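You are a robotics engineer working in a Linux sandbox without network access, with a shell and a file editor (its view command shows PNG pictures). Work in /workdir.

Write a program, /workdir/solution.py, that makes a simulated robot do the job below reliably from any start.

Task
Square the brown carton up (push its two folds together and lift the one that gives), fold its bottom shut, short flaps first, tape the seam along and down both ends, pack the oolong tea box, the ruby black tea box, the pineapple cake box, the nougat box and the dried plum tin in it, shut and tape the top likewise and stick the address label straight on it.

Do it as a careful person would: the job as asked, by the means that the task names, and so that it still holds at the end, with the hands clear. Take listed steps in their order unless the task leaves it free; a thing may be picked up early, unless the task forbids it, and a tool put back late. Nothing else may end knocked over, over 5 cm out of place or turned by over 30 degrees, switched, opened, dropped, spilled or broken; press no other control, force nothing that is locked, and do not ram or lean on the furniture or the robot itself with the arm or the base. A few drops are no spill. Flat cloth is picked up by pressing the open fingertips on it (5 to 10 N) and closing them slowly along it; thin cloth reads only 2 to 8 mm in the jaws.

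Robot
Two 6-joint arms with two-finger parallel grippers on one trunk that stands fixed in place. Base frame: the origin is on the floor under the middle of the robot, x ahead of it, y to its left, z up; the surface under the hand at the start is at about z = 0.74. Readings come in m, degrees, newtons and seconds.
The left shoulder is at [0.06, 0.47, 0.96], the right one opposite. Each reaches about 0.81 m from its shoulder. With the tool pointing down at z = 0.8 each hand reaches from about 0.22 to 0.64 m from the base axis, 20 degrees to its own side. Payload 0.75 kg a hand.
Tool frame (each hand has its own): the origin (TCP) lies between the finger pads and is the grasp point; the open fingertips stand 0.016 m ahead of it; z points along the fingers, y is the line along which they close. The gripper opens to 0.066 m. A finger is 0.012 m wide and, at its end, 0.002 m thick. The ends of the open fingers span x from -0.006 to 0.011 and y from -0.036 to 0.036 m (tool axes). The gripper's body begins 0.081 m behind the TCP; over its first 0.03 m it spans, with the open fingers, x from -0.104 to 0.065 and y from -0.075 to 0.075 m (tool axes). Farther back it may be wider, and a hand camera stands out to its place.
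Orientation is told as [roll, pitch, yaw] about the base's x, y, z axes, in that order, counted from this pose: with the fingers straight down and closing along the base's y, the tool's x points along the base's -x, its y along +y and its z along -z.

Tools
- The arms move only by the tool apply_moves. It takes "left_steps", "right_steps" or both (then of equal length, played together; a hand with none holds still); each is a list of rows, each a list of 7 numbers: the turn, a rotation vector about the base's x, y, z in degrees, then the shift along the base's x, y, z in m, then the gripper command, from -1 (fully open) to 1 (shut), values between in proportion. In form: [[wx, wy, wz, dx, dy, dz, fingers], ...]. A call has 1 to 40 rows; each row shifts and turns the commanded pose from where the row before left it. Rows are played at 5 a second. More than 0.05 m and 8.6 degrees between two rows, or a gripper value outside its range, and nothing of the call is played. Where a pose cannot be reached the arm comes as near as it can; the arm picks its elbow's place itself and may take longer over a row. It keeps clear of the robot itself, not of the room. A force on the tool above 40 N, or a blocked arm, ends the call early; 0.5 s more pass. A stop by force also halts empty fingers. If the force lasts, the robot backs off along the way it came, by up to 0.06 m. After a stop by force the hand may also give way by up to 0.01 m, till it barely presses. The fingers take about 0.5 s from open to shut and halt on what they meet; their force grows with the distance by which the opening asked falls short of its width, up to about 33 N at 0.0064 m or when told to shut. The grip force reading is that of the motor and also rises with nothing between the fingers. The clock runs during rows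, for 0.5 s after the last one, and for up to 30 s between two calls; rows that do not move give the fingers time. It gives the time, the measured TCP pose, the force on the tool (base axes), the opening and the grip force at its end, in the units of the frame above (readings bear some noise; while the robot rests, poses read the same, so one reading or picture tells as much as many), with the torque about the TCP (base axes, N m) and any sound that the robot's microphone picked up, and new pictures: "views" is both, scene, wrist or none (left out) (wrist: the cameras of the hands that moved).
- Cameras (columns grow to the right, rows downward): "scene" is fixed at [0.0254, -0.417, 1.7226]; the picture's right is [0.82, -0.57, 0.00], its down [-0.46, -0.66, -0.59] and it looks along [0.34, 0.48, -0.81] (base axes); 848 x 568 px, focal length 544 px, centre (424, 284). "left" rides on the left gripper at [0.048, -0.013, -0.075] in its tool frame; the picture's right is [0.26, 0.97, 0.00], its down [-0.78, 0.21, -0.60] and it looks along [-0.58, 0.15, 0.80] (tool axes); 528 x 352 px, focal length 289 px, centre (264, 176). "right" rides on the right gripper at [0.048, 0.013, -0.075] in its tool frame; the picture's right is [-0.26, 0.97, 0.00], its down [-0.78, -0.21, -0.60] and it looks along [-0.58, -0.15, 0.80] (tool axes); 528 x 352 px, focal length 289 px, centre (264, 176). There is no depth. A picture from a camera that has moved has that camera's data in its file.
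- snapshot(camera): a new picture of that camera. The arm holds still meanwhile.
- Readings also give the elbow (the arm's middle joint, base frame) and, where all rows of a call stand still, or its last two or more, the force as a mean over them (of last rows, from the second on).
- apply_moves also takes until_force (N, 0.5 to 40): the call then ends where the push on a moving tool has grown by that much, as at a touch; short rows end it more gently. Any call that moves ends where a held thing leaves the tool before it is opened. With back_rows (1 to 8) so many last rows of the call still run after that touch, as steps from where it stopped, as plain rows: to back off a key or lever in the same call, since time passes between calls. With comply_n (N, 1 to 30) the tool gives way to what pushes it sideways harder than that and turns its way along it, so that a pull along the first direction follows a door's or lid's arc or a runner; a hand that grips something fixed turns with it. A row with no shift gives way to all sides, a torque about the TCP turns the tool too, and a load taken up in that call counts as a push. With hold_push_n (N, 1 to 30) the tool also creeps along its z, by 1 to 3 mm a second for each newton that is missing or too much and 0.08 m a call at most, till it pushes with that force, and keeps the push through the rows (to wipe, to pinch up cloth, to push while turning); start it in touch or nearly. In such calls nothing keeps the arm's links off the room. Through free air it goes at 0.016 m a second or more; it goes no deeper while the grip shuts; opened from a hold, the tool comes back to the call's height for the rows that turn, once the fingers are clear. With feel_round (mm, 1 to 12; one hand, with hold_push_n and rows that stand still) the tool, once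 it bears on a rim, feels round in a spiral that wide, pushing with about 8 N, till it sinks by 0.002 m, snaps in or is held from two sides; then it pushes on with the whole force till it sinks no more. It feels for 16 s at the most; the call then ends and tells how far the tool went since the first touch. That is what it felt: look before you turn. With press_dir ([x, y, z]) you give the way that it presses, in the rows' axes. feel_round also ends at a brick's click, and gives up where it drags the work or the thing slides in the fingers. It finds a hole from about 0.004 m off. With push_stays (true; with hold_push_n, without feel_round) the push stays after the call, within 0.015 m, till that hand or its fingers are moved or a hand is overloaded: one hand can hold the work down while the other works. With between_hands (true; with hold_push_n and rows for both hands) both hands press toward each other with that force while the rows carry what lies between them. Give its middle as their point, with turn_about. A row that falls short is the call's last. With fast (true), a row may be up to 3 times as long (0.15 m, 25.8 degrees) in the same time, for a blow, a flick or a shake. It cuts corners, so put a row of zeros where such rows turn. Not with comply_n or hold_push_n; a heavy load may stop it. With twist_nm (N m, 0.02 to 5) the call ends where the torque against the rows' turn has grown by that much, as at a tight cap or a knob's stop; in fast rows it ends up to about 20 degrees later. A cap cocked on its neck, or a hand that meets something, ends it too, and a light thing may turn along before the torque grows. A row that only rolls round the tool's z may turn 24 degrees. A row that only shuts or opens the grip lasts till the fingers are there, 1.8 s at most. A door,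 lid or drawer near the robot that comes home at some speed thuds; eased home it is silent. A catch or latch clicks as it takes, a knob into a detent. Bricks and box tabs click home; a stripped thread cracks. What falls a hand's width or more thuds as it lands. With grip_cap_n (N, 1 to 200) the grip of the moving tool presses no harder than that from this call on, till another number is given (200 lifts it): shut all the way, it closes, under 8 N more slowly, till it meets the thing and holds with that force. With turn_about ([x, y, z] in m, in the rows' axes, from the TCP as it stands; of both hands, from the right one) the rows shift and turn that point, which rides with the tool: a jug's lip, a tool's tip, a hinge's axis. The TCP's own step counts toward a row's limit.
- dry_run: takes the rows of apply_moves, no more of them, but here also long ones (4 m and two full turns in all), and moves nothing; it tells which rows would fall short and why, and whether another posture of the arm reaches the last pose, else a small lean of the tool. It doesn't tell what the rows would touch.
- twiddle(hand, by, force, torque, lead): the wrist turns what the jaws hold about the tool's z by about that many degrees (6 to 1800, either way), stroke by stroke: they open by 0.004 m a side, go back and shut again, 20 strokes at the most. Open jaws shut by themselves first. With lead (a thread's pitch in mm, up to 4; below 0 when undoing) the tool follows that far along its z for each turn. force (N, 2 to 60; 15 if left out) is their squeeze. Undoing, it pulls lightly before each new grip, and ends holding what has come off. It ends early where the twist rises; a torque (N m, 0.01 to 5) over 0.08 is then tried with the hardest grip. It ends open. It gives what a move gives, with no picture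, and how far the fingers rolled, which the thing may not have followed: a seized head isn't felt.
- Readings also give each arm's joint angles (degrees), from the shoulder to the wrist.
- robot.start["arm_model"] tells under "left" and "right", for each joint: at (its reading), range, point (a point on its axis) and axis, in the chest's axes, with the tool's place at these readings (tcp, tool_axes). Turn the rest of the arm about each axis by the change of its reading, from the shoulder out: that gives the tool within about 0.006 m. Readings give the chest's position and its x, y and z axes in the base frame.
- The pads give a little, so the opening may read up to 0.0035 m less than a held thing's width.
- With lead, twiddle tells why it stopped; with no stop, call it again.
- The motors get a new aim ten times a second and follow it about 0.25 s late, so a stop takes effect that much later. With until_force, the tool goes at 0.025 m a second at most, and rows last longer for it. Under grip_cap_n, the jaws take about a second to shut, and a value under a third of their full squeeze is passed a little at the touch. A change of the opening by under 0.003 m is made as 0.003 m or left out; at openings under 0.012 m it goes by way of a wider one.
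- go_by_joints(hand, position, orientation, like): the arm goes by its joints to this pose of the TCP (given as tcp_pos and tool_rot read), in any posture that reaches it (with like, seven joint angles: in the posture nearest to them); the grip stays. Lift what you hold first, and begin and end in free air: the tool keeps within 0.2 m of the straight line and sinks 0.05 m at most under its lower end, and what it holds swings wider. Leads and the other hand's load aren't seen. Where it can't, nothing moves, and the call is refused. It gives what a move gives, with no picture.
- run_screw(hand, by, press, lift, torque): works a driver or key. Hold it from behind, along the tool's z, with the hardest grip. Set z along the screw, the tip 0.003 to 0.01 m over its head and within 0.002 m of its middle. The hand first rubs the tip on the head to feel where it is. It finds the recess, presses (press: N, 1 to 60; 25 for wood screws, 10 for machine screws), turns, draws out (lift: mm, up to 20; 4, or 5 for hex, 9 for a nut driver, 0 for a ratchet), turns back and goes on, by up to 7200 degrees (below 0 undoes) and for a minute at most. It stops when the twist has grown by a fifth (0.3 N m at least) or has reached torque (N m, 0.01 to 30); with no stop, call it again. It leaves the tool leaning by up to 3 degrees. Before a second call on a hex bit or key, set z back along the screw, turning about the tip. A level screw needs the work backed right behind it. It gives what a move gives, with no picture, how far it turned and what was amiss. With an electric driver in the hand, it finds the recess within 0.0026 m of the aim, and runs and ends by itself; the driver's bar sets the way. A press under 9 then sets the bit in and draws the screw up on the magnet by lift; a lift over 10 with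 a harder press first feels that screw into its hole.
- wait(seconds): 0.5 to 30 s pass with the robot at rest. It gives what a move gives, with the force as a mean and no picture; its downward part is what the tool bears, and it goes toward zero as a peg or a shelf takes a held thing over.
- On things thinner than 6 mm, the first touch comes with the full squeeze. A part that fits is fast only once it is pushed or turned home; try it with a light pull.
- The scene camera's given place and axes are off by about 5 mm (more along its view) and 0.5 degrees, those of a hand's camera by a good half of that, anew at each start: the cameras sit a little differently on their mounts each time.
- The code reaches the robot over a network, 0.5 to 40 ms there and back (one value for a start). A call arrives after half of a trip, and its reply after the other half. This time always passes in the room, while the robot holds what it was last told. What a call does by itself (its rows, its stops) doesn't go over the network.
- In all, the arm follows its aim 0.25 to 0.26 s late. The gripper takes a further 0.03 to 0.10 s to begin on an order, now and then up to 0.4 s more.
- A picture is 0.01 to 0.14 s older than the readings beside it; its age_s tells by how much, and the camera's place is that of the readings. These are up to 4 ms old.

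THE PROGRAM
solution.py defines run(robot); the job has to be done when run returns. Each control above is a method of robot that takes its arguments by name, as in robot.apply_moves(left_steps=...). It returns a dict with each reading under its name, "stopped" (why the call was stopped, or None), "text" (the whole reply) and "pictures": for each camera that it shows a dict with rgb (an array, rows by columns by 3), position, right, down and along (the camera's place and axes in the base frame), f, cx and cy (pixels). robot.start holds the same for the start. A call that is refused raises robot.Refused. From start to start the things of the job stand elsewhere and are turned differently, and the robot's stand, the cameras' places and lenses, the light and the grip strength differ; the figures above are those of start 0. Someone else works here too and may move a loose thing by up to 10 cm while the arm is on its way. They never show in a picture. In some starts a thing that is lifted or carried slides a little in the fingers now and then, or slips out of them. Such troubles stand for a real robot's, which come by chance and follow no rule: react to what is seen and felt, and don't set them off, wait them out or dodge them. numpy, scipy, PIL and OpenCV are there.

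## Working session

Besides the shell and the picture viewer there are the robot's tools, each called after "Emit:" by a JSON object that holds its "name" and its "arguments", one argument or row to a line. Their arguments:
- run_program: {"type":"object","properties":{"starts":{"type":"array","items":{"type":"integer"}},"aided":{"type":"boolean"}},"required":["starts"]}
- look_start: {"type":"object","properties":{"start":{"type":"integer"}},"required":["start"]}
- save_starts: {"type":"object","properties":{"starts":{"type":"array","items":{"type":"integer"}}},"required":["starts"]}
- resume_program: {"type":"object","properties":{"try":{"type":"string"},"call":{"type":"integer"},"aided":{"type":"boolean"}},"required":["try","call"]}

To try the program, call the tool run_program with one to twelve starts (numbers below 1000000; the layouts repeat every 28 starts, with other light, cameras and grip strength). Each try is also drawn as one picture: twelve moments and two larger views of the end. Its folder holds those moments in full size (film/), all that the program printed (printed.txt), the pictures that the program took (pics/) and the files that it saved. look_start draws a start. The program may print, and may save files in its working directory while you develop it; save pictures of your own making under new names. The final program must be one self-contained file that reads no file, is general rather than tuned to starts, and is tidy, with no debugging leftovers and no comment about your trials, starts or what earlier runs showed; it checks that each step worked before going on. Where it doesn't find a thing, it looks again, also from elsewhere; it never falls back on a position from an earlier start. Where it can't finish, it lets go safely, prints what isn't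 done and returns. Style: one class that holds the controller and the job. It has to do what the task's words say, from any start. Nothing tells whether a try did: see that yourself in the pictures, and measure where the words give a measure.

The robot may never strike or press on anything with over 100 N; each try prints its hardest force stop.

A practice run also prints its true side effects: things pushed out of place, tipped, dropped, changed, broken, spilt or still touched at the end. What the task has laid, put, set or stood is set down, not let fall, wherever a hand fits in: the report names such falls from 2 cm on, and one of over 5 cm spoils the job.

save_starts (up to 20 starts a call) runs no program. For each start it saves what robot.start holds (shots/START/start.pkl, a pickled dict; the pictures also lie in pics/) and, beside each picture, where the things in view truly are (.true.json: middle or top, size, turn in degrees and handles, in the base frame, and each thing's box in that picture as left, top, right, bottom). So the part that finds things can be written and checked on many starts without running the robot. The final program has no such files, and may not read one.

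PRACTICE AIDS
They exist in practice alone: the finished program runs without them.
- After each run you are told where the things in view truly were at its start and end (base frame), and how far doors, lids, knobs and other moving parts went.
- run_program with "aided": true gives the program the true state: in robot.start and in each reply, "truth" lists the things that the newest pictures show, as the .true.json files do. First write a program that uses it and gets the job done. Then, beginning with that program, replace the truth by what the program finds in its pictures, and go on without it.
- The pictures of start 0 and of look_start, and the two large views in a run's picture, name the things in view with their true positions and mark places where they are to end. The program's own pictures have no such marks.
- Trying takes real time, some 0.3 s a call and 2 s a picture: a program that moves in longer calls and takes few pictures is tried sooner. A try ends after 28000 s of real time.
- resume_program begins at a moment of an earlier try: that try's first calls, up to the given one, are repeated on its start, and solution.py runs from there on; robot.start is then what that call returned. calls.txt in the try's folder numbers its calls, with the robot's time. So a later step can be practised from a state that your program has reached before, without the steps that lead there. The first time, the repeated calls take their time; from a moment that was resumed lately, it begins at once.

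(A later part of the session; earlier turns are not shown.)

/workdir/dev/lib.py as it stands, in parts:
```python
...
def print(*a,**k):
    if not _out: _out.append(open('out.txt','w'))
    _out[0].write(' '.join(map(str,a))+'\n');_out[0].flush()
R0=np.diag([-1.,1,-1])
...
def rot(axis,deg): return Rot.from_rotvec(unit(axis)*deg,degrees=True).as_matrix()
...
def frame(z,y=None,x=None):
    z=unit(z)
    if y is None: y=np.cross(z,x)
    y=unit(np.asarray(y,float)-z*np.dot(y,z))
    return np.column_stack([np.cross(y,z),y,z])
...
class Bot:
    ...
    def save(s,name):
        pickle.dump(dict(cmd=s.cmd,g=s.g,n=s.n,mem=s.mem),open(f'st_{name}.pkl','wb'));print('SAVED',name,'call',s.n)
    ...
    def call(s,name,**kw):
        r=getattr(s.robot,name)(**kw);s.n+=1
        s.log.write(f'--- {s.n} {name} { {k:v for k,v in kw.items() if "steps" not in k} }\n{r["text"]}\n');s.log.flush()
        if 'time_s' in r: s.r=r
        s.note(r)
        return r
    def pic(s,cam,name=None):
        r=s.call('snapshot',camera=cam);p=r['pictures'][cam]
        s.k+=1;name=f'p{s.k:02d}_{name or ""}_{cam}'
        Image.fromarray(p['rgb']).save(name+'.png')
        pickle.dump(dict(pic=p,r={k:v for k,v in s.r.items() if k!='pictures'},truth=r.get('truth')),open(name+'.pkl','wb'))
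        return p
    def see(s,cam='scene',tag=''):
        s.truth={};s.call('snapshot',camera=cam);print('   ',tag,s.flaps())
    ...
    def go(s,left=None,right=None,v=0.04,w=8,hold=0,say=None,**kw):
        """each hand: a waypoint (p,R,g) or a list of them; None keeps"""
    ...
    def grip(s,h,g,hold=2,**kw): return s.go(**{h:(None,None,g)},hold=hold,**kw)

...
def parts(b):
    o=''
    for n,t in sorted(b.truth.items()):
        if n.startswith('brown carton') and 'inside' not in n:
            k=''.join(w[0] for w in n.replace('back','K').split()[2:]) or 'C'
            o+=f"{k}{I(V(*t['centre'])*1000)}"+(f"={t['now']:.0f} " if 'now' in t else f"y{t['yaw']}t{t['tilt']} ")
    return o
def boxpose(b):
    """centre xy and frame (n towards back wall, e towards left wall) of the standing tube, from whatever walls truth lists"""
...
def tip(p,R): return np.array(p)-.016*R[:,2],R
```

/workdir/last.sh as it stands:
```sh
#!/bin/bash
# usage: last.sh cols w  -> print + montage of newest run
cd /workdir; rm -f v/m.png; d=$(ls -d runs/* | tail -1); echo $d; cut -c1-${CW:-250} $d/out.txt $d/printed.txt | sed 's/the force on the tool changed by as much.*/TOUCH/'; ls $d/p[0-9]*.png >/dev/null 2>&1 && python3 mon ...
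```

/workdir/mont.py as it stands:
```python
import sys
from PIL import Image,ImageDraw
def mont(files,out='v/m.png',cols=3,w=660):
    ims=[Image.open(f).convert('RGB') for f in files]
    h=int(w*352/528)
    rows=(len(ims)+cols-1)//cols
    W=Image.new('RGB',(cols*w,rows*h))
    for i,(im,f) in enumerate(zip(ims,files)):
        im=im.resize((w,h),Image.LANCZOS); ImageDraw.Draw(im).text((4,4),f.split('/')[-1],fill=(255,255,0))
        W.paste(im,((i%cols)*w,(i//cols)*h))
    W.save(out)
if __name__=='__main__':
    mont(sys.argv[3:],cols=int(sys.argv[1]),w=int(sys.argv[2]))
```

View /workdir/v/m.png

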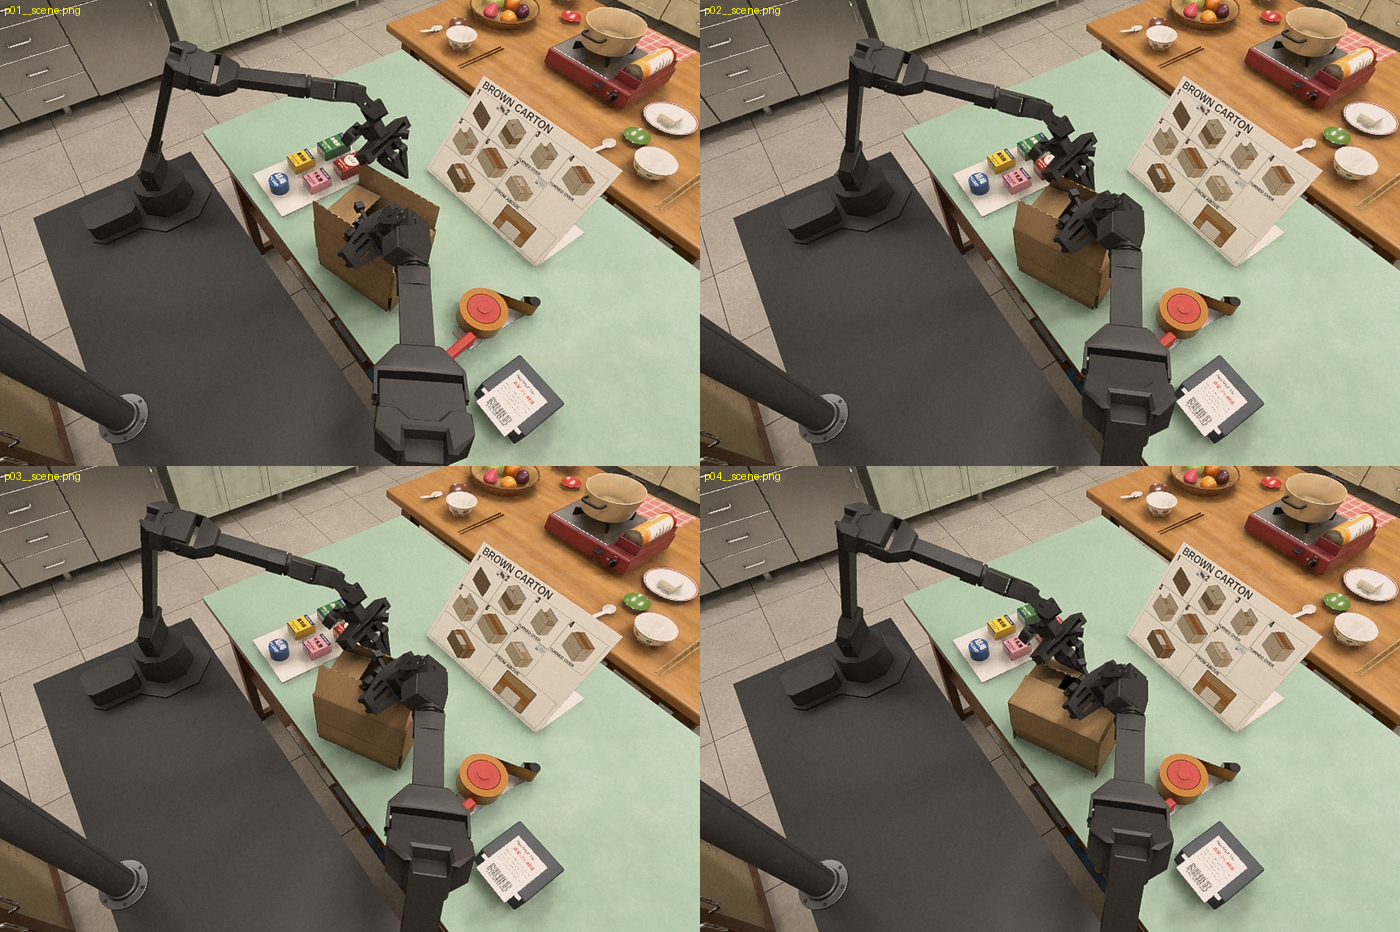

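```bash
cd /workdir; cat > solution.py <<'E'
import sys; sys.path.insert(0,'/workdir/dev')
from lib import *
def run(robot):
    b=Bot(robot,'/workdir/runs/028_start0/st_short.pkl');b.see()
    c,n,e=boxpose(b);print(c,n,e)
    a=np.radians(20)
    RL=frame(-Z*np.cos(a)-e*np.sin(a),x=-n);RR=frame(-Z*np.cos(a)+e*np.sin(a),x=-n)
    def both(*pts,**kw):
        b.go(left=[tip(c+n*.015+e*(.11-d)+Z*z,RL)+(1,) for d,z in pts],right=[tip(c+n*.015-e*(.11-d)+Z*z,RR)+(1,) for d,z in pts],**kw)
    both((-.01,1.03),(.03,.96),say='pre')
    for T in (30,0,0,0,60):
        both((.04,.90),(.034,.862),v=.015,hold=2,say='down')
        for i in range(T//30): b.call('wait',seconds=30)
        b.see(tag=f'held{T}')
        both((.03,.95),v=.03);b.see(tag='free')
    b.go(left=([.40,.30,1.05],R0,1),right=([.38,-.30,1.05],R0,1));b.see()
    b.call('wait',seconds=10);b.see()
    print(parts(b));b.save('short')
E
python3 - <<'E'
import json,glob
for s in range(28):
    t=json.load(open(glob.glob(f'/workdir/shots/{s}/pics/*scene*.true.json')[0]))
    t=t if isinstance(t,list) else t.get('things',t)
    d={x['name']:x for x in t}
    f=lambda n:(str([round(v,3) for v in d[n]['centre'][:2]])+str(d[n].get('yaw'))) if n in d else None
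    print(s,f('brown carton'),f('red tape gun'),f('label feeder'),f('white parts board'))
E
```

```text
0 [0.47, 0.155]-90.0 [0.492, -0.218]3.0 [0.445, -0.388]-91.0 [0.455, 0.409]-92.0
1 [0.423, 0.102]-90.0 None None [0.411, 0.385]-102.0
2 [0.47, 0.155]-90.0 None None [0.451, 0.433]-91.0
3 [0.473, 0.102]-89.0 None None [0.463, 0.346]-96.0
4 [0.47, 0.005]-90.0 None None [0.472, 0.258]-77.0
5 [0.47, 0.105]-90.0 None None [0.468, 0.338]-86.0
6 [0.47, 0.005]-90.0 None None None
7 [0.47, 0.105]-90.0 None None [0.437, 0.344]-92.0
8 [0.42, 0.155]-90.0 None None None
9 [0.52, 0.155]-90.0 None None None
10 [0.47, 0.105]-90.0 None None [0.472, 0.366]-93.0
11 [0.42, 0.105]-90.0 None None [0.415, 0.374]-99.0
12 [0.52, 0.155]-90.0 [0.51, -0.213]7.0 None [0.506, 0.398]-93.0
13 [0.42, 0.155]-90.0 [0.42, -0.21]10.0 None None
14 [0.475, 0.169]-90.0 [0.489, -0.231]4.0 None [0.458, 0.409]-85.0
15 [0.42, 0.055]-90.0 None None [0.404, 0.321]-84.0
16 [0.42, 0.205]-90.0 [0.423, -0.159]2.0 None None
17 [0.42, 0.105]-90.0 None None [0.424, 0.349]-85.0
18 [0.42, 0.055]-90.0 None None [0.418, 0.338]-100.0
19 [0.47, 0.105]-90.0 None None [0.481, 0.378]-109.0
20 [0.42, 0.155]-90.0 [0.42, -0.21]10.0 [0.463, -0.376]-85.0 [0.414, 0.383]-91.0
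21 [0.52, 0.155]-90.0 [0.506, -0.223]2.0 None [0.489, 0.404]-90.0
22 [0.47, 0.155]-90.0 [0.492, -0.197]2.0 None None
23 [0.42, 0.205]-90.0 [0.41, -0.152]6.0 None [0.399, 0.47]-94.0
24 [0.42, 0.155]-90.0 None None [0.431, 0.437]-89.0
25 [0.42, 0.055]-90.0 None None [0.396, 0.297]-91.0
26 [0.47, 0.205]-90.0 [0.497, -0.153]3.0 None None
27 None [0.494, -0.161]9.0 None [0.446, 0.466]-86.0
```

Emit:
{"name": "resume_program", "arguments": {
  "try": "028_start0",
  "call": 118,
  "aided": true
}}

```text
start 0: the program ran to its end; ended at 299 s after 29 calls; force stops 0; side effects: none; picture: runs/030_start0/film.png
truly, at the start (base frame, m): brown carton middle [0.47, 0.155, 0.742], turned -90.0 degrees; oolong tea box middle [0.555, 0.452, 0.766], turned -92.0 degrees; brown carton inside top [0.425, 0.155, 0.818], turned -90.0 degrees; ruby black tea box middle [0.551, 0.358, 0.766], turned -92.0 degrees; pineapple cake box middle [0.442, 0.456, 0.764], turned -92.0 degrees; nougat box middle [0.438, 0.362, 0.764], turned -92.0 degrees; dried plum tin middle [0.343, 0.413, 0.766], turned -92.0 degrees; address label middle [0.419, -0.387, 0.815], turned -91.0 degrees; label feeder middle [0.445, -0.388, 0.777], turned -91.0 degrees; white parts board middle [0.455, 0.409, 0.743], turned -92.0 degrees; brown carton left bottom flap middle [0.385, 0.19, 0.748], turned to 0.0 degrees (shut 90.0, open 0.0); brown carton front bottom flap middle [0.381, 0.155, 0.742], turned to 0.0 degrees (shut 90.0, open 0.0); brown carton left wall middle [0.47, 0.19, 0.748], turned to 2.0 degrees (shut 90.0, open 0.0); red tape gun middle [0.492, -0.218, 0.769], turned 3.0 degrees; brown carton left top flap middle [0.555, 0.19, 0.748], turned to 0.0 degrees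 (shut 90.0, open 0.0); brown carton front top flap middle [0.559, 0.155, 0.742], turned to 0.0 degrees (shut 90.0, open 0.0)
truly, at the end (base frame, m): brown carton middle [0.316, 0.03, 0.866], turned -75.0 degrees; oolong tea box middle [0.555, 0.452, 0.766], turned -92.0 degrees; brown carton inside top [0.39, 0.05, 0.911], turned -75.0 degrees; ruby black tea box middle [0.551, 0.358, 0.766], turned -92.0 degrees; pineapple cake box middle [0.442, 0.456, 0.764], turned -92.0 degrees; nougat box middle [0.438, 0.362, 0.764], turned -92.0 degrees; dried plum tin middle [0.343, 0.413, 0.766], turned -92.0 degrees; address label middle [0.419, -0.387, 0.815], turned -91.0 degrees; brown carton left bottom flap middle [0.371, 0.121, 0.919], turned to 81.3 degrees (shut 90.0, open 0.0); brown carton left wall middle [0.361, 0.158, 0.866], turned to 89.6 degrees (shut 90.0, open 0.0); brown carton back bottom flap middle [0.465, 0.07, 0.955], turned to 0.2 degrees (shut 90.0, open 0.0); label feeder middle [0.445, -0.388, 0.777], turned -91.0 degrees; brown carton front bottom flap middle [0.317, 0.03, 0.955], turned to 1.2 degrees (shut 90.0, open 0.0); brown carton back wall middle [0.465, 0.07, 0.866], turned to 90.4 degrees (shut 90.0, open 0.0); brown carton left top flap middle [0.361, 0.158, 0.782], turned to -1.0 degrees (shut 90.0, open 0.0); brown carton right wall middle [0.42, -0.058, 0.866], turned to 89.6 degrees (shut 90.0, open 0.0)
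truly, parts that move: brown carton left bottom flap turns from 90 (shut) to 0 (open) degrees: 0 at the start, 0 to 135.2 on the way, 81.3 at the end; brown carton front bottom flap turns from 90 (shut) to 0 (open) degrees: 0 at the start, 0 to 1.2 on the way, 1.2 at the end; brown carton left wall turns from 90 (shut) to 0 (open) degrees: 2 at the start, 2 to 89.6 on the way, 89.6 at the end; brown carton left top flap turns from 90 (shut) to 0 (open) degrees: 0 at the start, -1.1 to 0 on the way, -1 at the end; brown carton front top flap turns from 90 (shut) to 0 (open) degrees: 0 at the start, 0 to 0 on the way, 0 at the end; brown carton back bottom flap turns from 90 (shut) to 0 (open) degrees: 0.4 at the start, 0.2 to 0.4 on the way, 0.2 at the end; brown carton back wall turns from 90 (shut) to 0 (open) degrees: 91.2 at the start, 90.4 to 91.8 on the way, 90.4 at the end; brown carton right wall turns from 90 (shut) to 0 (open) degrees: 88.8 at the start, 88.2 to 89.6 on the way, 89.6 at the end
```

```bash
cd /workdir; ./last.sh 2 700
```

```text
runs/030_start0
     Kbf=0.4 Kw=91.2 fbf=1.2 lbf=80.8 ltf=-1.1 lw=88.8 rw=88.8  C[0.331, 0.032, 0.866] y-74.0 t90
[0.4055 0.0515 0.    ] [ 0.962   0.2729 -0.    ] [-0.2729  0.962   0.    ]
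[120] 177s pre l:(398,142,977) e(2,4,2) r(1,0,0) F(2,0,2) w0 r:(442,-29,978) e(-2,-2,3) r(0,0,0) F(1,1,2) w0  
[121] 180s down l:(401,131,888) e(3,-3,11) r(-1,-1,0) F(2,-3,10) w0 r:(441,-17,891) e(-2,5,14) r(2,0,-1) F(4,7,14) w0  
    held30 Kbf=0.4 Kw=91.3 lbf=134.7 ltf=-1.1 lw=88.7 rbf=133.5 rtf=-0.3 rw=88.7  C[0.331, 0.032, 0.866] y-74.0 t90
    free Kbf=0.4 Kw=91.0 fbf=1.2 lbf=81.5 ltf=-1.1 lw=89.0 rbf=81.5 rw=89.0  C[0.327, 0.035, 0.866] y-74.0 t90
[126] 214s down l:(401,131,883) e(3,-3,6) r(0,-1,0) F(0,-1,9) w0 r:(440,-16,894) e(-2,7,17) r(2,-1,-1) F(3,6,14) w0  
    held0 Kbf=0.4 Kw=91.1 lbf=135.0 ltf=-1.1 lw=88.8 rbf=133.5 rtf=-0.3 rw=88.8  C[0.328, 0.036, 0.866] y-74.0 t90
    free Kbf=0.2 Kw=90.8 fbf=1.2 lbf=81.6 lw=89.2 rbf=81.6 rtf=-0.3 rw=89.2  C[0.324, 0.034, 0.866] y-74.0 t90
[130] 217s down l:(400,133,885) e(2,-1,8) r(0,-1,0) F(1,-3,9) w0 r:(440,-16,894) e(-2,7,17) r(2,-1,-1) F(5,8,16) w0  
    held0 Kbf=0.2 Kw=91.8 lbf=135.2 ltf=-1.1 lw=88.2 rbf=133.2 rtf=-0.3 rw=88.2  C[0.326, 0.037, 0.866] y-74.0 t90
    free Kbf=0.2 Kw=91.1 fbf=1.2 lbf=81.2 ltf=-1.1 lw=88.9 rbf=81.2 rw=88.9  C[0.322, 0.035, 0.866] y-74.0 t90
[134] 221s down l:(401,132,884) e(3,-2,7) r(0,-1,0) F(3,-2,10) w0 r:(440,-16,894) e(-2,7,17) r(2,-1,-1) F(2,7,17) w0  
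    held0 Kbf=0.2 Kw=91.2 lbf=135.2 ltf=-1.1 lw=88.8 rbf=133.2 rtf=-0.3 rw=88.8  C[0.323, 0.035, 0.866] y-74.0 t90
    free Kbf=0.2 Kw=91.2 fbf=1.2 lbf=82.0 ltf=-1.1 lw=88.8 rbf=81.7 rw=88.8  C[0.32, 0.034, 0.866] y-74.0 t90
[138] 224s down l:(400,132,885) e(3,-2,8) r(0,-1,0) F(1,-3,7) w0 r:(439,-17,894) e(-3,6,17) r(2,-1,-1) F(4,8,16) w0  
    held60 Kbf=0.2 Kw=91.2 lbf=135.1 ltf=-1.0 lw=88.8 rbf=133.0 rtf=-0.3 rw=88.8  C[0.32, 0.033, 0.866] y-74.0 t90
    free Kbf=0.2 Kw=90.4 fbf=1.2 lbf=81.9 ltf=-1.0 lw=89.6 rbf=81.7 rw=89.6  C[0.316, 0.03, 0.866] y-75.0 t90
     Kbf=0.2 Kw=90.4 fbf=1.2 lbf=81.3 ltf=-1.0 lw=89.6 rw=89.6  C[0.316, 0.03, 0.866] y-75.0 t90
     Kbf=0.2 Kw=90.4 fbf=1.2 lbf=81.3 ltf=-1.0 lw=89.6 rw=89.6  C[0.316, 0.03, 0.866] y-75.0 t90
C(316,30,866)y-75.0t90 Kbf(465,70,955)=0 Kw(465,70,866)=90 fbf(317,30,955)=1 lbf(371,121,919)=81 ltf(361,158,782)=-1 lw(361,158,866)=90 rw(420,-58,866)=90 
SAVED short call 147
```

```bash
cd /workdir; cat > solution.py <<'E'
import sys; sys.path.insert(0,'/workdir/dev')
from lib import *
def run(robot):
    b=Bot(robot,'/workdir/runs/030_start0/st_short.pkl');b.see()
    c,n,e=boxpose(b);print(c,n,e)
    RW=frame(-Z,x=-n)
    H=.916
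    def pinch(t,out=0,r=.056):
        Rr=rot(e,t);R=Rr@frame(e*np.cos(.3)-Z*np.sin(.3),x=-Z)
        return c-n*.0768+Z*H+Rr@(Z*r)-e*.098-R[:,2]*out,R
    b.go(left=tip(c+n*.028+Z*1.03,RW)+(-1,),right=pinch(0,.07)+(0,),say='pre')
    b.go(left=tip(c+n*.028+Z*.93,RW),v=.02,say='above');b.see()
    for z in (.905,.89):
        b.go(left=tip(c+n*.028+Z*z,RW),v=.006,hold=1,say=f'w{z}');b.see()
    b.go(right=pinch(0),v=.015,say='in');b.pic('scene');b.grip('right',1,hold=3,say='grip');b.see()
    for t in (20,40,55,70):
        b.go(right=pinch(t),w=4,hold=1,say=f't{t}');b.see()
        if t==55:b.pic('scene')
    b.grip('left',1,hold=2);b.go(left=tip(c+n*.035+Z*1.04,RW),v=.02,say='out');b.see()
    b.go(right=pinch(82),w=4,hold=8,say=f't82');b.see()
    b.go(right=pinch(55),w=6);b.grip('right',0.2);b.go(right=pinch(55,.07),v=.02,say='off');b.see()
    b.pic('scene')
    print(parts(b));b.save('front')
    c,n,e=boxpose(b)
    def pinchl(t,out=0,r=.056):
        Rr=rot(-e,t);R=Rr@frame(-e*np.cos(.3)-Z*np.sin(.3),x=-Z)
        return c+n*.0768+Z*H+Rr@(Z*r)+e*.098-R[:,2]*out,R
    b.go(left=[(pinchl(0,.08)[0]+Z*.05,None,0),pinchl(0,.07)],say='pre');b.go(left=pinchl(0),v=.015,say='in');b.grip('left',1,hold=3,say='grip');b.see()
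    for t in (30,60,82):
        b.go(left=pinchl(t),w=4,hold=1,say=f't{t}');b.see()
    b.pic('scene');b.call('wait',seconds=2)
    b.go(left=pinchl(55),w=6);b.grip('left',0.2);b.go(left=pinchl(55,.07),v=.02,say='off');b.see()
    b.go(left=([.40,.30,1.05],R0,-1),right=([.38,-.30,1.05],R0,-1));b.pic('scene');print(parts(b));b.save('long')
E
```

```text
(no output)
```

Emit:
{"name": "resume_program", "arguments": {
  "try": "030_start0",
  "call": 147,
  "aided": true
}}

```text
start 0: the program ran to its end; ended at 346 s after 49 calls; force stops 0; side effects: none; picture: runs/031_start0/film.png
truly, at the start (base frame, m): brown carton middle [0.47, 0.155, 0.742], turned -90.0 degrees; oolong tea box middle [0.555, 0.452, 0.766], turned -92.0 degrees; brown carton inside top [0.425, 0.155, 0.818], turned -90.0 degrees; ruby black tea box middle [0.551, 0.358, 0.766], turned -92.0 degrees; pineapple cake box middle [0.442, 0.456, 0.764], turned -92.0 degrees; nougat box middle [0.438, 0.362, 0.764], turned -92.0 degrees; dried plum tin middle [0.343, 0.413, 0.766], turned -92.0 degrees; address label middle [0.419, -0.387, 0.815], turned -91.0 degrees; label feeder middle [0.445, -0.388, 0.777], turned -91.0 degrees; white parts board middle [0.455, 0.409, 0.743], turned -92.0 degrees; brown carton left bottom flap middle [0.385, 0.19, 0.748], turned to 0.0 degrees (shut 90.0, open 0.0); brown carton front bottom flap middle [0.381, 0.155, 0.742], turned to 0.0 degrees (shut 90.0, open 0.0); brown carton left wall middle [0.47, 0.19, 0.748], turned to 2.0 degrees (shut 90.0, open 0.0); red tape gun middle [0.492, -0.218, 0.769], turned 3.0 degrees; brown carton left top flap middle [0.555, 0.19, 0.748], turned to 0.0 degrees (shut 90.0, open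 0.0); brown carton front top flap middle [0.559, 0.155, 0.742], turned to 0.0 degrees (shut 90.0, open 0.0)
truly, at the end (base frame, m): brown carton middle [0.313, -0.003, 0.866], turned -61.0 degrees; oolong tea box middle [0.555, 0.452, 0.766], turned -92.0 degrees; ruby black tea box middle [0.551, 0.358, 0.766], turned -92.0 degrees; pineapple cake box middle [0.442, 0.456, 0.764], turned -92.0 degrees; nougat box middle [0.438, 0.362, 0.764], turned -92.0 degrees; dried plum tin middle [0.343, 0.413, 0.766], turned -92.0 degrees; brown carton left bottom flap middle [0.344, 0.1, 0.917], turned to 84.5 degrees (shut 90.0, open 0.0); brown carton back bottom flap middle [0.443, 0.072, 0.955], turned to 4.1 degrees (shut 90.0, open 0.0); brown carton left wall middle [0.325, 0.133, 0.866], turned to 90.9 degrees (shut 90.0, open 0.0); brown carton right bottom flap middle [0.415, -0.03, 0.915], turned to 86.9 degrees (shut 90.0, open 0.0); brown carton right wall middle [0.434, -0.062, 0.866], turned to 90.9 degrees (shut 90.0, open 0.0); brown carton back wall middle [0.446, 0.074, 0.866], turned to 89.1 degrees (shut 90.0, open 0.0); brown carton front bottom flap middle [0.333, 0.008, 0.947], turned to 38.2 degrees (shut 90.0, open 0.0); brown carton left top flap middle [0.324, 0.133, 0.782], turned to -1.0 degrees (shut 90.0, open 0.0); brown carton right top flap middle [0.434, -0.063, 0.782], turned to -0.3 degrees (shut 90.0, open 0.0); red tape gun middle [0.492, -0.218, 0.769], turned 3.0 degrees
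truly, parts that move: brown carton left bottom flap turns from 90 (shut) to 0 (open) degrees: 0 at the start, 0 to 135.2 on the way, 84.5 at the end; brown carton front bottom flap turns from 90 (shut) to 0 (open) degrees: 0 at the start, 0 to 78.2 on the way, 38.2 at the end; brown carton left wall turns from 90 (shut) to 0 (open) degrees: 2 at the start, 2 to 91.4 on the way, 90.9 at the end; brown carton left top flap turns from 90 (shut) to 0 (open) degrees: 0 at the start, -1.1 to 0 on the way, -1 at the end; brown carton front top flap turns from 90 (shut) to 0 (open) degrees: 0 at the start, 0 to 1.3 on the way, 1.3 at the end; brown carton back bottom flap turns from 90 (shut) to 0 (open) degrees: 0.4 at the start, -1.8 to 17.7 on the way, 4.1 at the end; brown carton back wall turns from 90 (shut) to 0 (open) degrees: 91.2 at the start, 88.6 to 92.8 on the way, 89.1 at the end; brown carton right wall turns from 90 (shut) to 0 (open) degrees: 88.8 at the start, 87.2 to 91.4 on the way, 90.9 at the end
```

```bash
cd /workdir; ./last.sh 3 560
```

```text
runs/031_start0
     Kbf=0.2 Kw=90.4 fbf=1.2 lbf=81.3 ltf=-1.0 lw=89.6 rw=89.6  C[0.316, 0.03, 0.866] y-75.0 t90
[0.3905 0.05   0.    ] [ 0.9647  0.2635 -0.    ] [-0.2635  0.9647  0.    ]
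  !! IK left [0.4164 0.0725 1.0463] [ 0.  0. 14.] [-48.  49.  15.   0. 116. -62.] 0.606
[149] 303s pre l:(418,72,1042) e(0,0,0) r(0,0,0) F(-1,3,-1) w66 r:(357,-133,991) e(-3,-4,-2) r(0,1,0) F(-4,-2,0) w33  left hand out of reach, approached as far as the arm can: row 16 (row 16: the arm is stretched; short by 0.015 m and 1.0 degrees)
[150] 304s above l:(419,61,934) e(1,3,-12) r(2,1,0) F(6,-6,3) w65  
     Kbf=0.2 Ktf=-1.2 Kw=90.5 fbf=1.2 lbf=83.0 lw=89.5 rbf=83.9 rw=89.5  C[0.317, 0.03, 0.866] y-75.0 t90
[152] 306s w0.905 l:(418,61,910) e(0,4,-12) r(1,1,0) F(6,-6,3) w66  
     Kbf=0.2 Ktf=-1.1 Kw=90.3 fbf=1.2 lbf=101.4 lw=89.7 rbf=101.7 rw=89.7  C[0.316, 0.029, 0.866] y-75.0 t90
[154] 308s w0.89 l:(418,61,899) e(0,3,-7) r(1,1,0) F(6,-5,4) w66  
     Kbf=0.2 Ktf=-1.1 Kw=90.3 fbf=1.2 lbf=106.5 lw=89.7 rbf=107.6 rw=89.7  C[0.316, 0.029, 0.866] y-74.0 t90
[156] 309s in r:(340,-69,971) e(-2,-4,-1) r(0,1,1) F(-4,-3,1) w33  
[158] 311s grip r:(340,-68,970) e(-2,-3,-2) r(0,1,1) F(-3,-3,3) w2  
     Kbf=0.2 Ktf=-0.5 Kw=91.1 fbf=1.7 lbf=106.5 lw=88.9 rbf=107.6 rw=88.9  C[0.317, 0.03, 0.866] y-74.0 t90
[160] 312s t20 r:(356,-61,968) e(-5,-1,-1) r(1,0,1) F(-6,-4,2) w2  
     Kbf=0.2 Ktf=-0.6 Kw=91.6 fbf=17.4 lbf=106.8 lw=88.4 rbf=108.1 rw=88.4  C[0.318, 0.033, 0.868] y-74.0 t90
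[162] 314s t40 r:(370,-56,962) e(-6,-1,3) r(2,-1,1) F(-8,-3,4) w4  
     Kbf=0.2 Ktf=0.1 Kw=92.6 fbf=30.7 ftf=1.2 lbf=107.0 lw=87.4 rbf=108.7 rw=87.4  C[0.317, 0.033, 0.868] y-73.0 t91
[164] 316s t55 r:(380,-52,959) e(-6,1,10) r(3,-2,1) F(-9,-7,11) w7  
     Kbf=0.2 Ktf=3.4 Kw=92.8 fbf=33.2 ftf=1.2 lbf=107.0 lw=87.2 rbf=109.3 rw=87.2  C[0.32, 0.032, 0.868] y-70.0 t91
[167] 318s t70 r:(388,-49,955) e(-5,2,20) r(4,-3,0) F(-11,-8,16) w11  
     Kbf=0.2 Ktf=6.1 Kw=92.8 fbf=35.9 ftf=1.2 lbf=107.0 lw=87.2 rbf=110.2 rw=87.2  C[0.322, 0.029, 0.867] y-66.0 t90
  !! IK left [0.4226 0.0588 1.0185] [ 0.  0. 15.] [-49.  53.  12.   0. 115. -64.] 0.606
[170] 321s out l:(422,59,1021) e(0,0,0) r(0,0,0) F(-2,1,1) w0  left hand out of reach, approached as far as the arm can: row 7 (row 7: the arm is stretched; short by 0.016 m and 0.0 degrees)
     Kbf=-0.9 Kw=88.7 fbf=65.0 ftf=1.3 lbf=87.5 rbf=88.7 rtf=-0.3 rw=91.3  C[0.307, 0.022, 0.874] y-67.0 t93
[172] 324s t82 r:(392,-50,924) e(-4,1,1) r(0,0,0) F(-6,-2,4) w2  
     Kbf=-0.9 Kw=88.7 fbf=78.2 ftf=1.3 lbf=88.7 rbf=89.2 rtf=-0.3 rw=91.3  C[0.306, 0.022, 0.873] y-67.0 t92
[176] 328s off r:(418,-111,945) e(-3,2,-15) r(0,3,0) F(-2,0,0) w26  
     Kbf=-0.9 Kw=88.7 fbf=40.9 lbf=84.5 lw=91.3 rbf=87.6 rtf=-0.3 rw=91.3  C[0.317, 0.006, 0.866] y-63.0 t90
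C(317,6,866)y-63.0t90 Kbf(453,79,955)=-1 Kw(452,79,866)=89 fbf(339,18,946)=41 lbf(352,109,917)=84 lw(334,143,866)=91 rbf(417,-23,915)=88 rtf(435,-57,782)=-0 rw(435,-57,866)=91 
SAVED front call 178
[179] 332s pre l:(377,224,998) e(-2,0,5) r(1,0,0) F(0,-1,3) w33  
[180] 334s in l:(403,169,971) e(-6,4,-1) r(0,1,0) F(-3,2,1) w33  
[181] 336s grip l:(403,168,971) e(-6,3,-1) r(0,1,0) F(-2,2,2) w2  
     Kbf=-0.3 Kw=88.8 fbf=40.6 lbf=84.5 ltf=-1.0 lw=91.2 rbf=87.5 rtf=-0.3 rw=91.2  C[0.314, 0.002, 0.866] y-62.0 t90
  !! IK left [0.3933 0.1567 0.9673] [  49.  -65. -109.] [ -33.    5.  136. -142.   39.  175.] 0.283
[183] 337s t30 l:(396,159,970) e(0,0,0) r(0,0,0) F(4,-1,4) w2  left hand out of reach, approached as far as the arm can: row 6 (row 6: joint 6 at its end (1 is at the shoulder); short by 0.003 m and 3.0 degrees)
     Kbf=16.5 Kw=89.2 fbf=38.2 lbf=84.6 ltf=-1.0 lw=90.8 rbf=86.9 rtf=-0.3 rw=90.8  C[0.316, 0.001, 0.866] y-63.0 t90
  !! IK left [0.3935 0.1572 0.9672] [  54.  -62. -113.] [ -34.    5.  136. -144.   39. -179.] 0.281
[185] 338s t60 l:(396,158,970) e(0,0,0) r(0,0,0) F(6,-2,2) w2  left hand out of reach, approached as far as the arm can: row 1 (row 1: joint 6 at its end (1 is at the shoulder); short by 0.004 m and 3.0 degrees)
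     Kbf=16.8 Kw=89.2 fbf=38.2 lbf=84.6 ltf=-1.0 lw=90.8 rbf=86.9 rtf=-0.3 rw=90.8  C[0.316, 0.001, 0.866] y-63.0 t90
  !! IK left [0.3936 0.1572 0.9666] [  55.  -62. -114.] [ -34.    5.  136. -145.   39. -179.] 0.281
[187] 339s t82 l:(396,158,969) e(0,0,0) r(0,0,0) F(5,-3,3) w2  left hand out of reach, approached as far as the arm can: row 1 (row 1: joint 6 at its end (1 is at the shoulder); short by 0.004 m and 4.0 degrees)
     Kbf=17.0 Kw=89.2 fbf=38.2 lbf=84.6 ltf=-1.0 lw=90.8 rbf=86.9 rtf=-0.3 rw=90.8  C[0.316, 0.001, 0.866] y-63.0 t90
  !! IK left [0.3919 0.1562 0.9664] [  56.  -61. -116.] [ -35.    5.  136. -146.   39. -176.] 0.279
[191] 342s None l:(394,159,970) e(0,0,0) r(0,0,0) F(2,-1,3) w3  left hand out of reach, approached as far as the arm can: row 1 (row 1: joint 6 at its end (1 is at the shoulder); short by 0.006 m and 5.0 degrees)
  !! IK left [0.3797 0.1662 0.9676] [  58.  -58. -118.] [ -35.    2.  140. -147.   39. -173.] 0.264
[193] 344s off l:(393,159,967) e(0,0,0) r(0,0,0) F(1,-2,-2) w26  left hand out of reach, approached as far as the arm can: row 1 (row 1: joint 6 at its end (1 is at the shoulder); short by 0.017 m and 7.0 degrees)
     Kbf=4.1 Kw=89.1 fbf=38.2 lbf=84.5 ltf=-1.0 lw=90.9 rbf=86.9 rtf=-0.3 rw=90.9  C[0.313, -0.003, 0.866] y-61.0 t90
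  !! IK left [0.395  0.2022 0.9928] [ 10. -52. -55.] [-36.  -9. 129. -36.  10.  48.] 0.313
[195] 346s None l:(391,195,978) e(0,0,0) r(0,0,0) F(0,0,-2) w66 r:(406,-168,976) e(26,132,-74) r(59,-1,35) F(5,3,-1) w66  left hand out of reach, approached as far as the arm can: row 4 (row 4: the arm can't take that pose from this posture; short by
C(313,-3,866)y-61.0t90 Kbf(443,72,955)=4 Kw(446,74,866)=89 fbf(333,8,947)=38 lbf(344,100,917)=84 ltf(324,133,782)=-1 lw(325,133,866)=91 rbf(415,-30,915)=87 rtf(434,-63,782)=-0 rw(434,-62,866)=91 
SAVED long call 196
```

View /workdir/v/m.png

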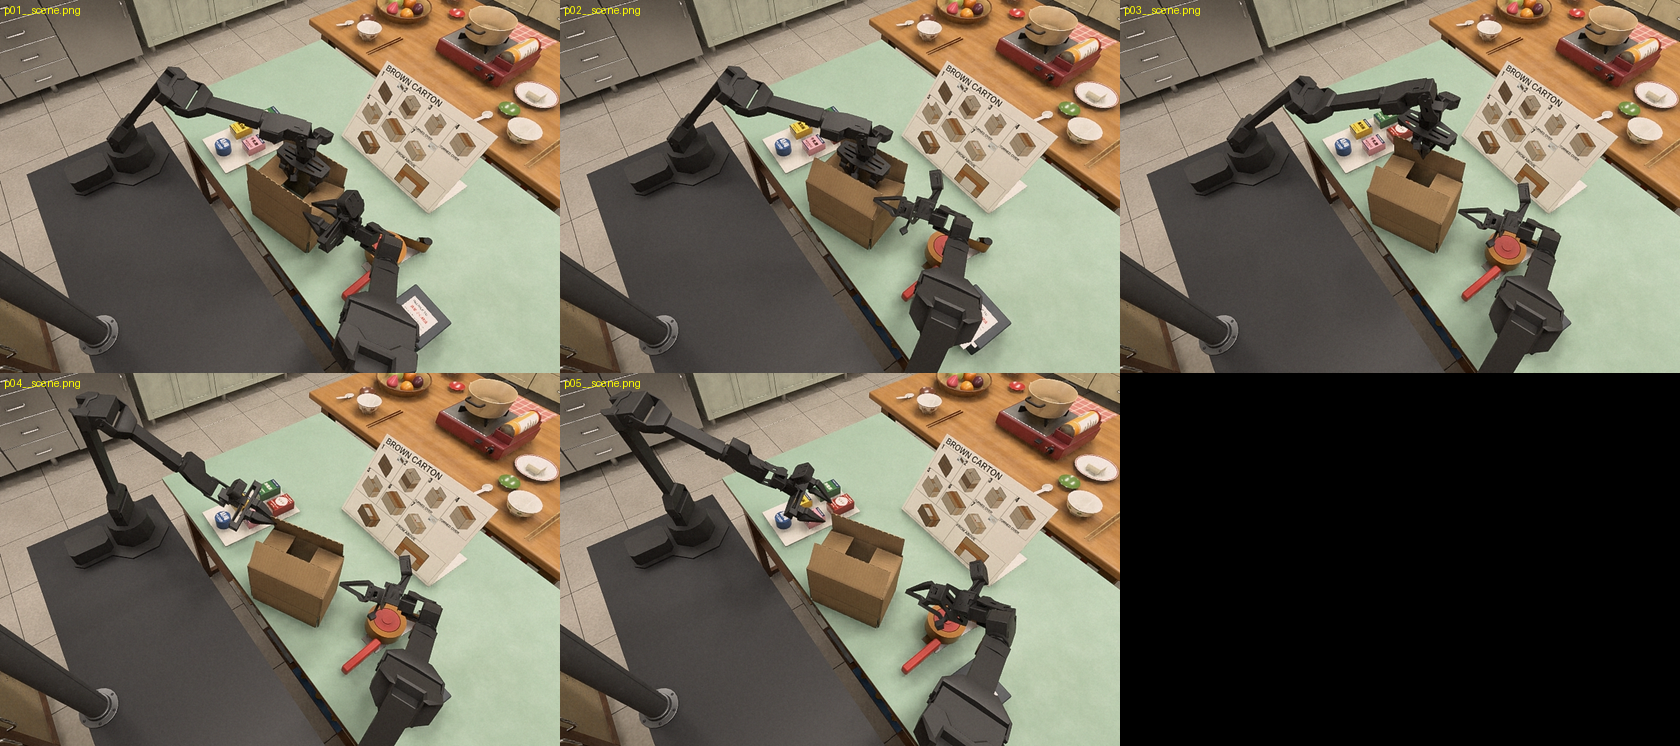

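```bash
cd /workdir; ls runs/018_start0 runs/017_start0 | head -60; for d in 017 018; do echo == $d; cat runs/${d}_start0/solution.py 2>/dev/null; cut -c1-200 runs/${d}_start0/out.txt; done; sed -n 1,25p runs/017_start0/calls.txt | cut -c1-400
```

```text
runs/017_start0:
calls.txt
film
film.png
hist.pkl
log.txt
out.txt
p01_d_right.pkl
p01_d_right.png
p02_e_right.pkl
p02_e_right.png
p03_f_right.pkl
p03_f_right.png
p04__scene.pkl
p04__scene.png
p05_g_right.pkl
p05_g_right.png
p06__scene.pkl
p06__scene.png
p07__scene.pkl
p07__scene.png
p08__scene.pkl
p08__scene.png
p09__right.pkl
p09__right.png
p10__scene.pkl
p10__scene.png
p11__right.pkl
p11__right.png
p12__scene.pkl
p12__scene.png
pics
printed.txt
solution.py
st_grip.pkl
st_lift.pkl
st_rolled.pkl
st_touch.pkl
st_upright.pkl

runs/018_start0:
calls.txt
film
film.png
hist.pkl
log.txt
out.txt
p01__scene.pkl
p01__scene.png
p02__scene.pkl
p02__scene.png
p03__scene.pkl
p03__scene.png
p04__scene.pkl
p04__scene.png
p05__scene.pkl
p05__scene.png
p06__scene.pkl
p06__scene.png
pics
== 017
import sys; sys.path.insert(0,'/workdir/dev')
from lib import *
def run(robot):
    b=Bot(robot)
    t=b.truth[GUN];hd=V(*t['handles'][0]);R=Rz(t['yaw'])@Ry(-60)@R0
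    hd=hd+V(0.01,0,0)
    b.go(right=(hd+V(-0.03,0,0.08),R),left=([.42,.2,.85],R0,1))
    b.go(right=(hd+V(0,0,-0.003),R),v=0.015,say='down');b.pic('right','d')
    b.grip('right',1,say='grip');b.pic('right','e');print(gunin(b));b.save('grip')
    b.go(right=(hd+V(0,0,0.15),R),v=0.015,hold=3,say='lift');b.pic('right','f');b.pic('scene');print(gunin(b))
    b.save('lift')
    p,R=guntool([.45,.08,.85],gunframe([0,-1,0],45),30,(-.2245,.0325,0))
    b.go(right=(p,R),hold=3,say='upright');b.pic('right','g');b.pic('scene');print(gunin(b))
    b.go(left=([.42,.2,.78],));b.go(left=([.42,.2,.74],),v=0.005,until_force=8,say='hold')
    b.save('upright')
    b.rel('right',[0,0,-.06],v=0.02,say='near')
    b.rel('right',[0,0,-.05],v=0.005,until_force=4,say='touch');b.pic('scene');print(gunin(b));b.save('touch')
    b.rel('right',[0,0,-.005],v=0.005,say='press')
    for i in range(5):
        b.rel('right',[0,-.03,0],v=0.005,say='roll');b.pic('scene' if i%2==0 else 'right');print(gunin(b),b.flaps()[-40:])
    b.save('rolled')
[2] 4s down r:(406,-242,768) e(-4,-1,2) r(-1,0,0) F(-1,-1,4) w66  
[4] 6s grip r:(407,-240,768) e(-3,1,1) r(0,0,0) F(-2,0,2) w22  
gun h(2,-13,-6) c(-44,3,75) beta=29.8 pitch=-0.8 tilt 0 yaw 3.0
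SAVED grip call 5
[6] 9s lift r:(406,-246,905) e(-4,-5,-14) r(-2,1,0) F(-1,0,-7) w22  
gun h(-7,-12,-3) c(5,3,90) beta=-7.2 pitch=-2.0 tilt 39 yaw -1.0
SAVED lift call 8
  !! IK right [ 0.45   -0.0558  1.0317] [49. 21. 22.] [ 31.  54.  24.  54. 104.  32.] 0.602
[9] 13s upright r:(452,-59,1022) e(2,-3,-10) r(-2,0,-1) F(-9,-6,-6) w22  
gun h(0,3,-15) c(-5,16,79) beta=2.8 pitch=-2.9 tilt 108 yaw 127.0
[13] 16s hold l:(422,199,767) e(2,-1,0) r(0,0,0) F(-1,-1,3) w0  stopped in row 6 (left hand): TOUCH
SAVED upright call 13
[14] 17s near r:(450,-62,939) e(0,-6,-32) r(-4,2,-1) F(10,5,-4) w22  
[15] 19s touch r:(450,-60,927) e(0,-4,-5) r(-2,0,-1) F(1,1,0) w22  stopped in row 8 (right hand): TOUCH
gun h(-3,3,-15) c(-4,24,78) beta=0.5 pitch=1.5 tilt 111 yaw 127.0
SAVED touch call 16
[17] 20s press r:(449,-60,923) e(-1,-4,-4) r(-2,1,-1) F(7,4,2) w22  
[18] 22s roll r:(448,-88,917) e(-2,-2,-10) r(-2,1,-1) F(9,4,0) w22  
gun h(-4,2,-14) c(-1,26,78) beta=-1.8 pitch=3.2 tilt 113 yaw 129.0 bf=-0.1  C[0.47, 0.195, 0.742] y-93.0 t0
[20] 24s roll r:(450,-116,917) e(0,0,-10) r(-2,1,-1) F(7,5,-1) w22  
gun h(-3,2,-14) c(-1,26,79) beta=-1.5 pitch=3.7 tilt 113 yaw 129.0 bf=-0.1  C[0.47, 0.195, 0.742] y-93.0 t0
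[22] 26s roll r:(450,-147,917) e(0,-1,-10) r(-2,1,-1) F(7,3,-1) w22  
gun h(-4,3,-14) c(-2,26,78) beta=-1.3 pitch=3.5 tilt 113 yaw 129.0  rw=2.0  C[0.47, 0.195, 0.742] y-93.0 t0
[24] 28s roll r:(450,-178,917) e(0,-2,-10) r(-2,1,-1) F(7,3,-2) w22  
gun h(-4,2,-13) c(-2,26,79) beta=-1.2 pitch=3.5 tilt 113 yaw 128.0  rw=2.0  C[0.47, 0.195, 0.743] y-93.0 t0
[26] 29s roll r:(450,-211,913) e(0,-5,-14) r(-2,1,-1) F(7,1,-6) w22  
gun h(-4,3,-13) c(-3,24,80) beta=-0.9 pitch=1.9 tilt 113 yaw 129.0  rw=2.0  C[0.47, 0.195, 0.742] y-93.0 t0
SAVED rolled call 27
== 018
import sys; sys.path.insert(0,'/workdir/dev')
from lib import *
def run(robot):
    b=Bot(robot,'/workdir/runs/017_start0/st_lift.pkl')
    b.see();print(gunsay(b))
    b.go(right=(V(.42,-.22,1.03),R0),hold=3,say='hang');b.see();print(gunsay(b))
    S=[0,-1,0]
    b.go(right=gunat(b,[.45,.08,.83],gunframe(S,45)),hold=2,say='upright');b.see();print(gunsay(b))
    b.go(left=([.42,.22,.78],));b.go(left=([.42,.22,.74],),v=0.005,until_force=8,say='hold')
    b.go(right=gunat(b,[.45,.10,.80],gunframe(S,45)),hold=2,say='upright');b.pic('scene');print(gunsay(b))
    b.save('upright')
    b.rel('right',[0,0,-.05],v=0.005,until_force=4,say='touch');b.pic('scene');print(gunsay(b));b.save('touch')
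    b.rel('right',[0,0,-.005],v=0.005,say='press')
    for i in range(4):
        b.rel('right',[0,-.03,0],v=0.005,say='roll');b.pic('scene');print(gunsay(b),b.flaps()[-40:])
    b.save('rolled')
     Kbf=0.0 fbf=0.0 ftf=0.0 lbf=0.0 ltf=0.0 lw=2.0  C[0.47, 0.155, 0.742] y-90.0 t0
   GUN P(591,-292,766) phi=91.2 bank=51.0 skew=-2.5 | beta=-7.5 pitch=-2.0 Pin(24,-52,229)
[10] 12s hang r:(418,-221,1027) e(-2,-1,-3) r(-1,0,0) F(-6,-4,-7) w22  
     Kbf=0.0 Kw=178.0 fbf=0.0 ftf=0.0 lbf=0.0 ltf=0.0 lw=2.0  C[0.47, 0.155, 0.742] y-90.0 t0
   GUN P(404,-256,800) phi=90.2 bank=-5.0 skew=-2.3 | beta=-4.9 pitch=1.0 Pin(14,-30,228)
[12] 14s upright r:(448,-60,1008) e(2,-4,-7) r(-2,0,-1) F(0,0,-3) w22  
     Kbf=0.0 Kw=178.0 fbf=0.0 ftf=0.0 lbf=0.0 ltf=0.0 lw=2.0  C[0.47, 0.155, 0.742] y-90.0 t0
   GUN P(460,67,823) phi=47.1 bank=-1.0 skew=3.0 | beta=-4.2 pitch=0.7 Pin(8,-30,223)
[15] 17s hold l:(420,221,765) e(0,1,0) r(0,0,0) F(-1,0,2) w0  stopped in row 6 (left hand): TOUCH
[16] 18s upright r:(445,-42,974) e(3,-8,-7) r(-2,0,-1) F(0,1,-1) w22  
   GUN P(456,85,787) phi=47.4 bank=-0.1 skew=1.4 | beta=-4.0 pitch=0.5 Pin(8,-31,224)
SAVED upright call 17
[18] 20s touch r:(445,-41,945) e(3,-6,0) r(-1,0,-1) F(-1,-1,0) w22  stopped in row 9 (right hand): TOUCH
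   GUN P(458,94,764) phi=44.9 bank=-0.0 skew=2.1 | beta=-3.7 pitch=2.1 Pin(6,-24,225)
SAVED touch call 19
[20] 21s press r:(444,-41,946) e(2,-6,5) r(-2,0,-1) F(-1,0,0) w22  
[21] 23s roll r:(445,-64,941) e(3,1,1) r(-1,0,-1) F(4,5,2) w22  
   GUN P(458,75,764) phi=43.6 bank=-0.0 skew=2.1 | beta=-3.2 pitch=3.5 Pin(4,-19,225)  lw=2.0  C[0.47, 0.155, 0.742] y-90.0 t0
[23] 25s roll r:(444,-94,941) e(2,0,1) r(-2,1,-1) F(5,3,1) w22  
   GUN P(457,45,764) phi=43.6 bank=-0.0 skew=2.1 | beta=-3.0 pitch=3.7 Pin(3,-18,225)  lw=2.0  C[0.47, 0.155, 0.742] y-90.0 t0
[25] 27s roll r:(444,-126,940) e(2,-1,0) r(-1,1,-1) F(4,3,1) w22  
   GUN P(457,14,764) phi=43.6 bank=0.1 skew=1.6 | beta=-3.3 pitch=3.6 Pin(4,-18,224)  lw=2.0  C[0.47, 0.155, 0.742] y-90.0 t0
[27] 29s roll r:(444,-157,940) e(2,-2,0) r(-2,1,-1) F(5,3,0) w22  
   GUN P(457,-17,765) phi=43.3 bank=-0.0 skew=2.1 | beta=-2.9 pitch=4.0 Pin(3,-16,225)  lw=2.0  C[0.47, 0.155, 0.742] y-90.0 t0
SAVED rolled call 28
1 2.3 s apply_moves
2 4.0 s apply_moves
3 4.0 s snapshot
4 5.7 s apply_moves
5 5.7 s snapshot
6 9.1 s apply_moves
7 9.1 s snapshot
8 9.2 s snapshot
9 13.1 s apply_moves
10 13.1 s snapshot
11 13.2 s snapshot
12 14.4 s apply_moves
13 16.0 s apply_moves
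14 17.1 s apply_moves
15 19.1 s apply_moves
16 19.1 s snapshot
17 20.1 s apply_moves
18 21.8 s apply_moves
19 21.8 s snapshot
20 23.7 s apply_moves
21 23.7 s snapshot
22 25.5 s apply_moves
23 25.5 s snapshot
24 27.5 s apply_moves
25 27.5 s snapshot
```

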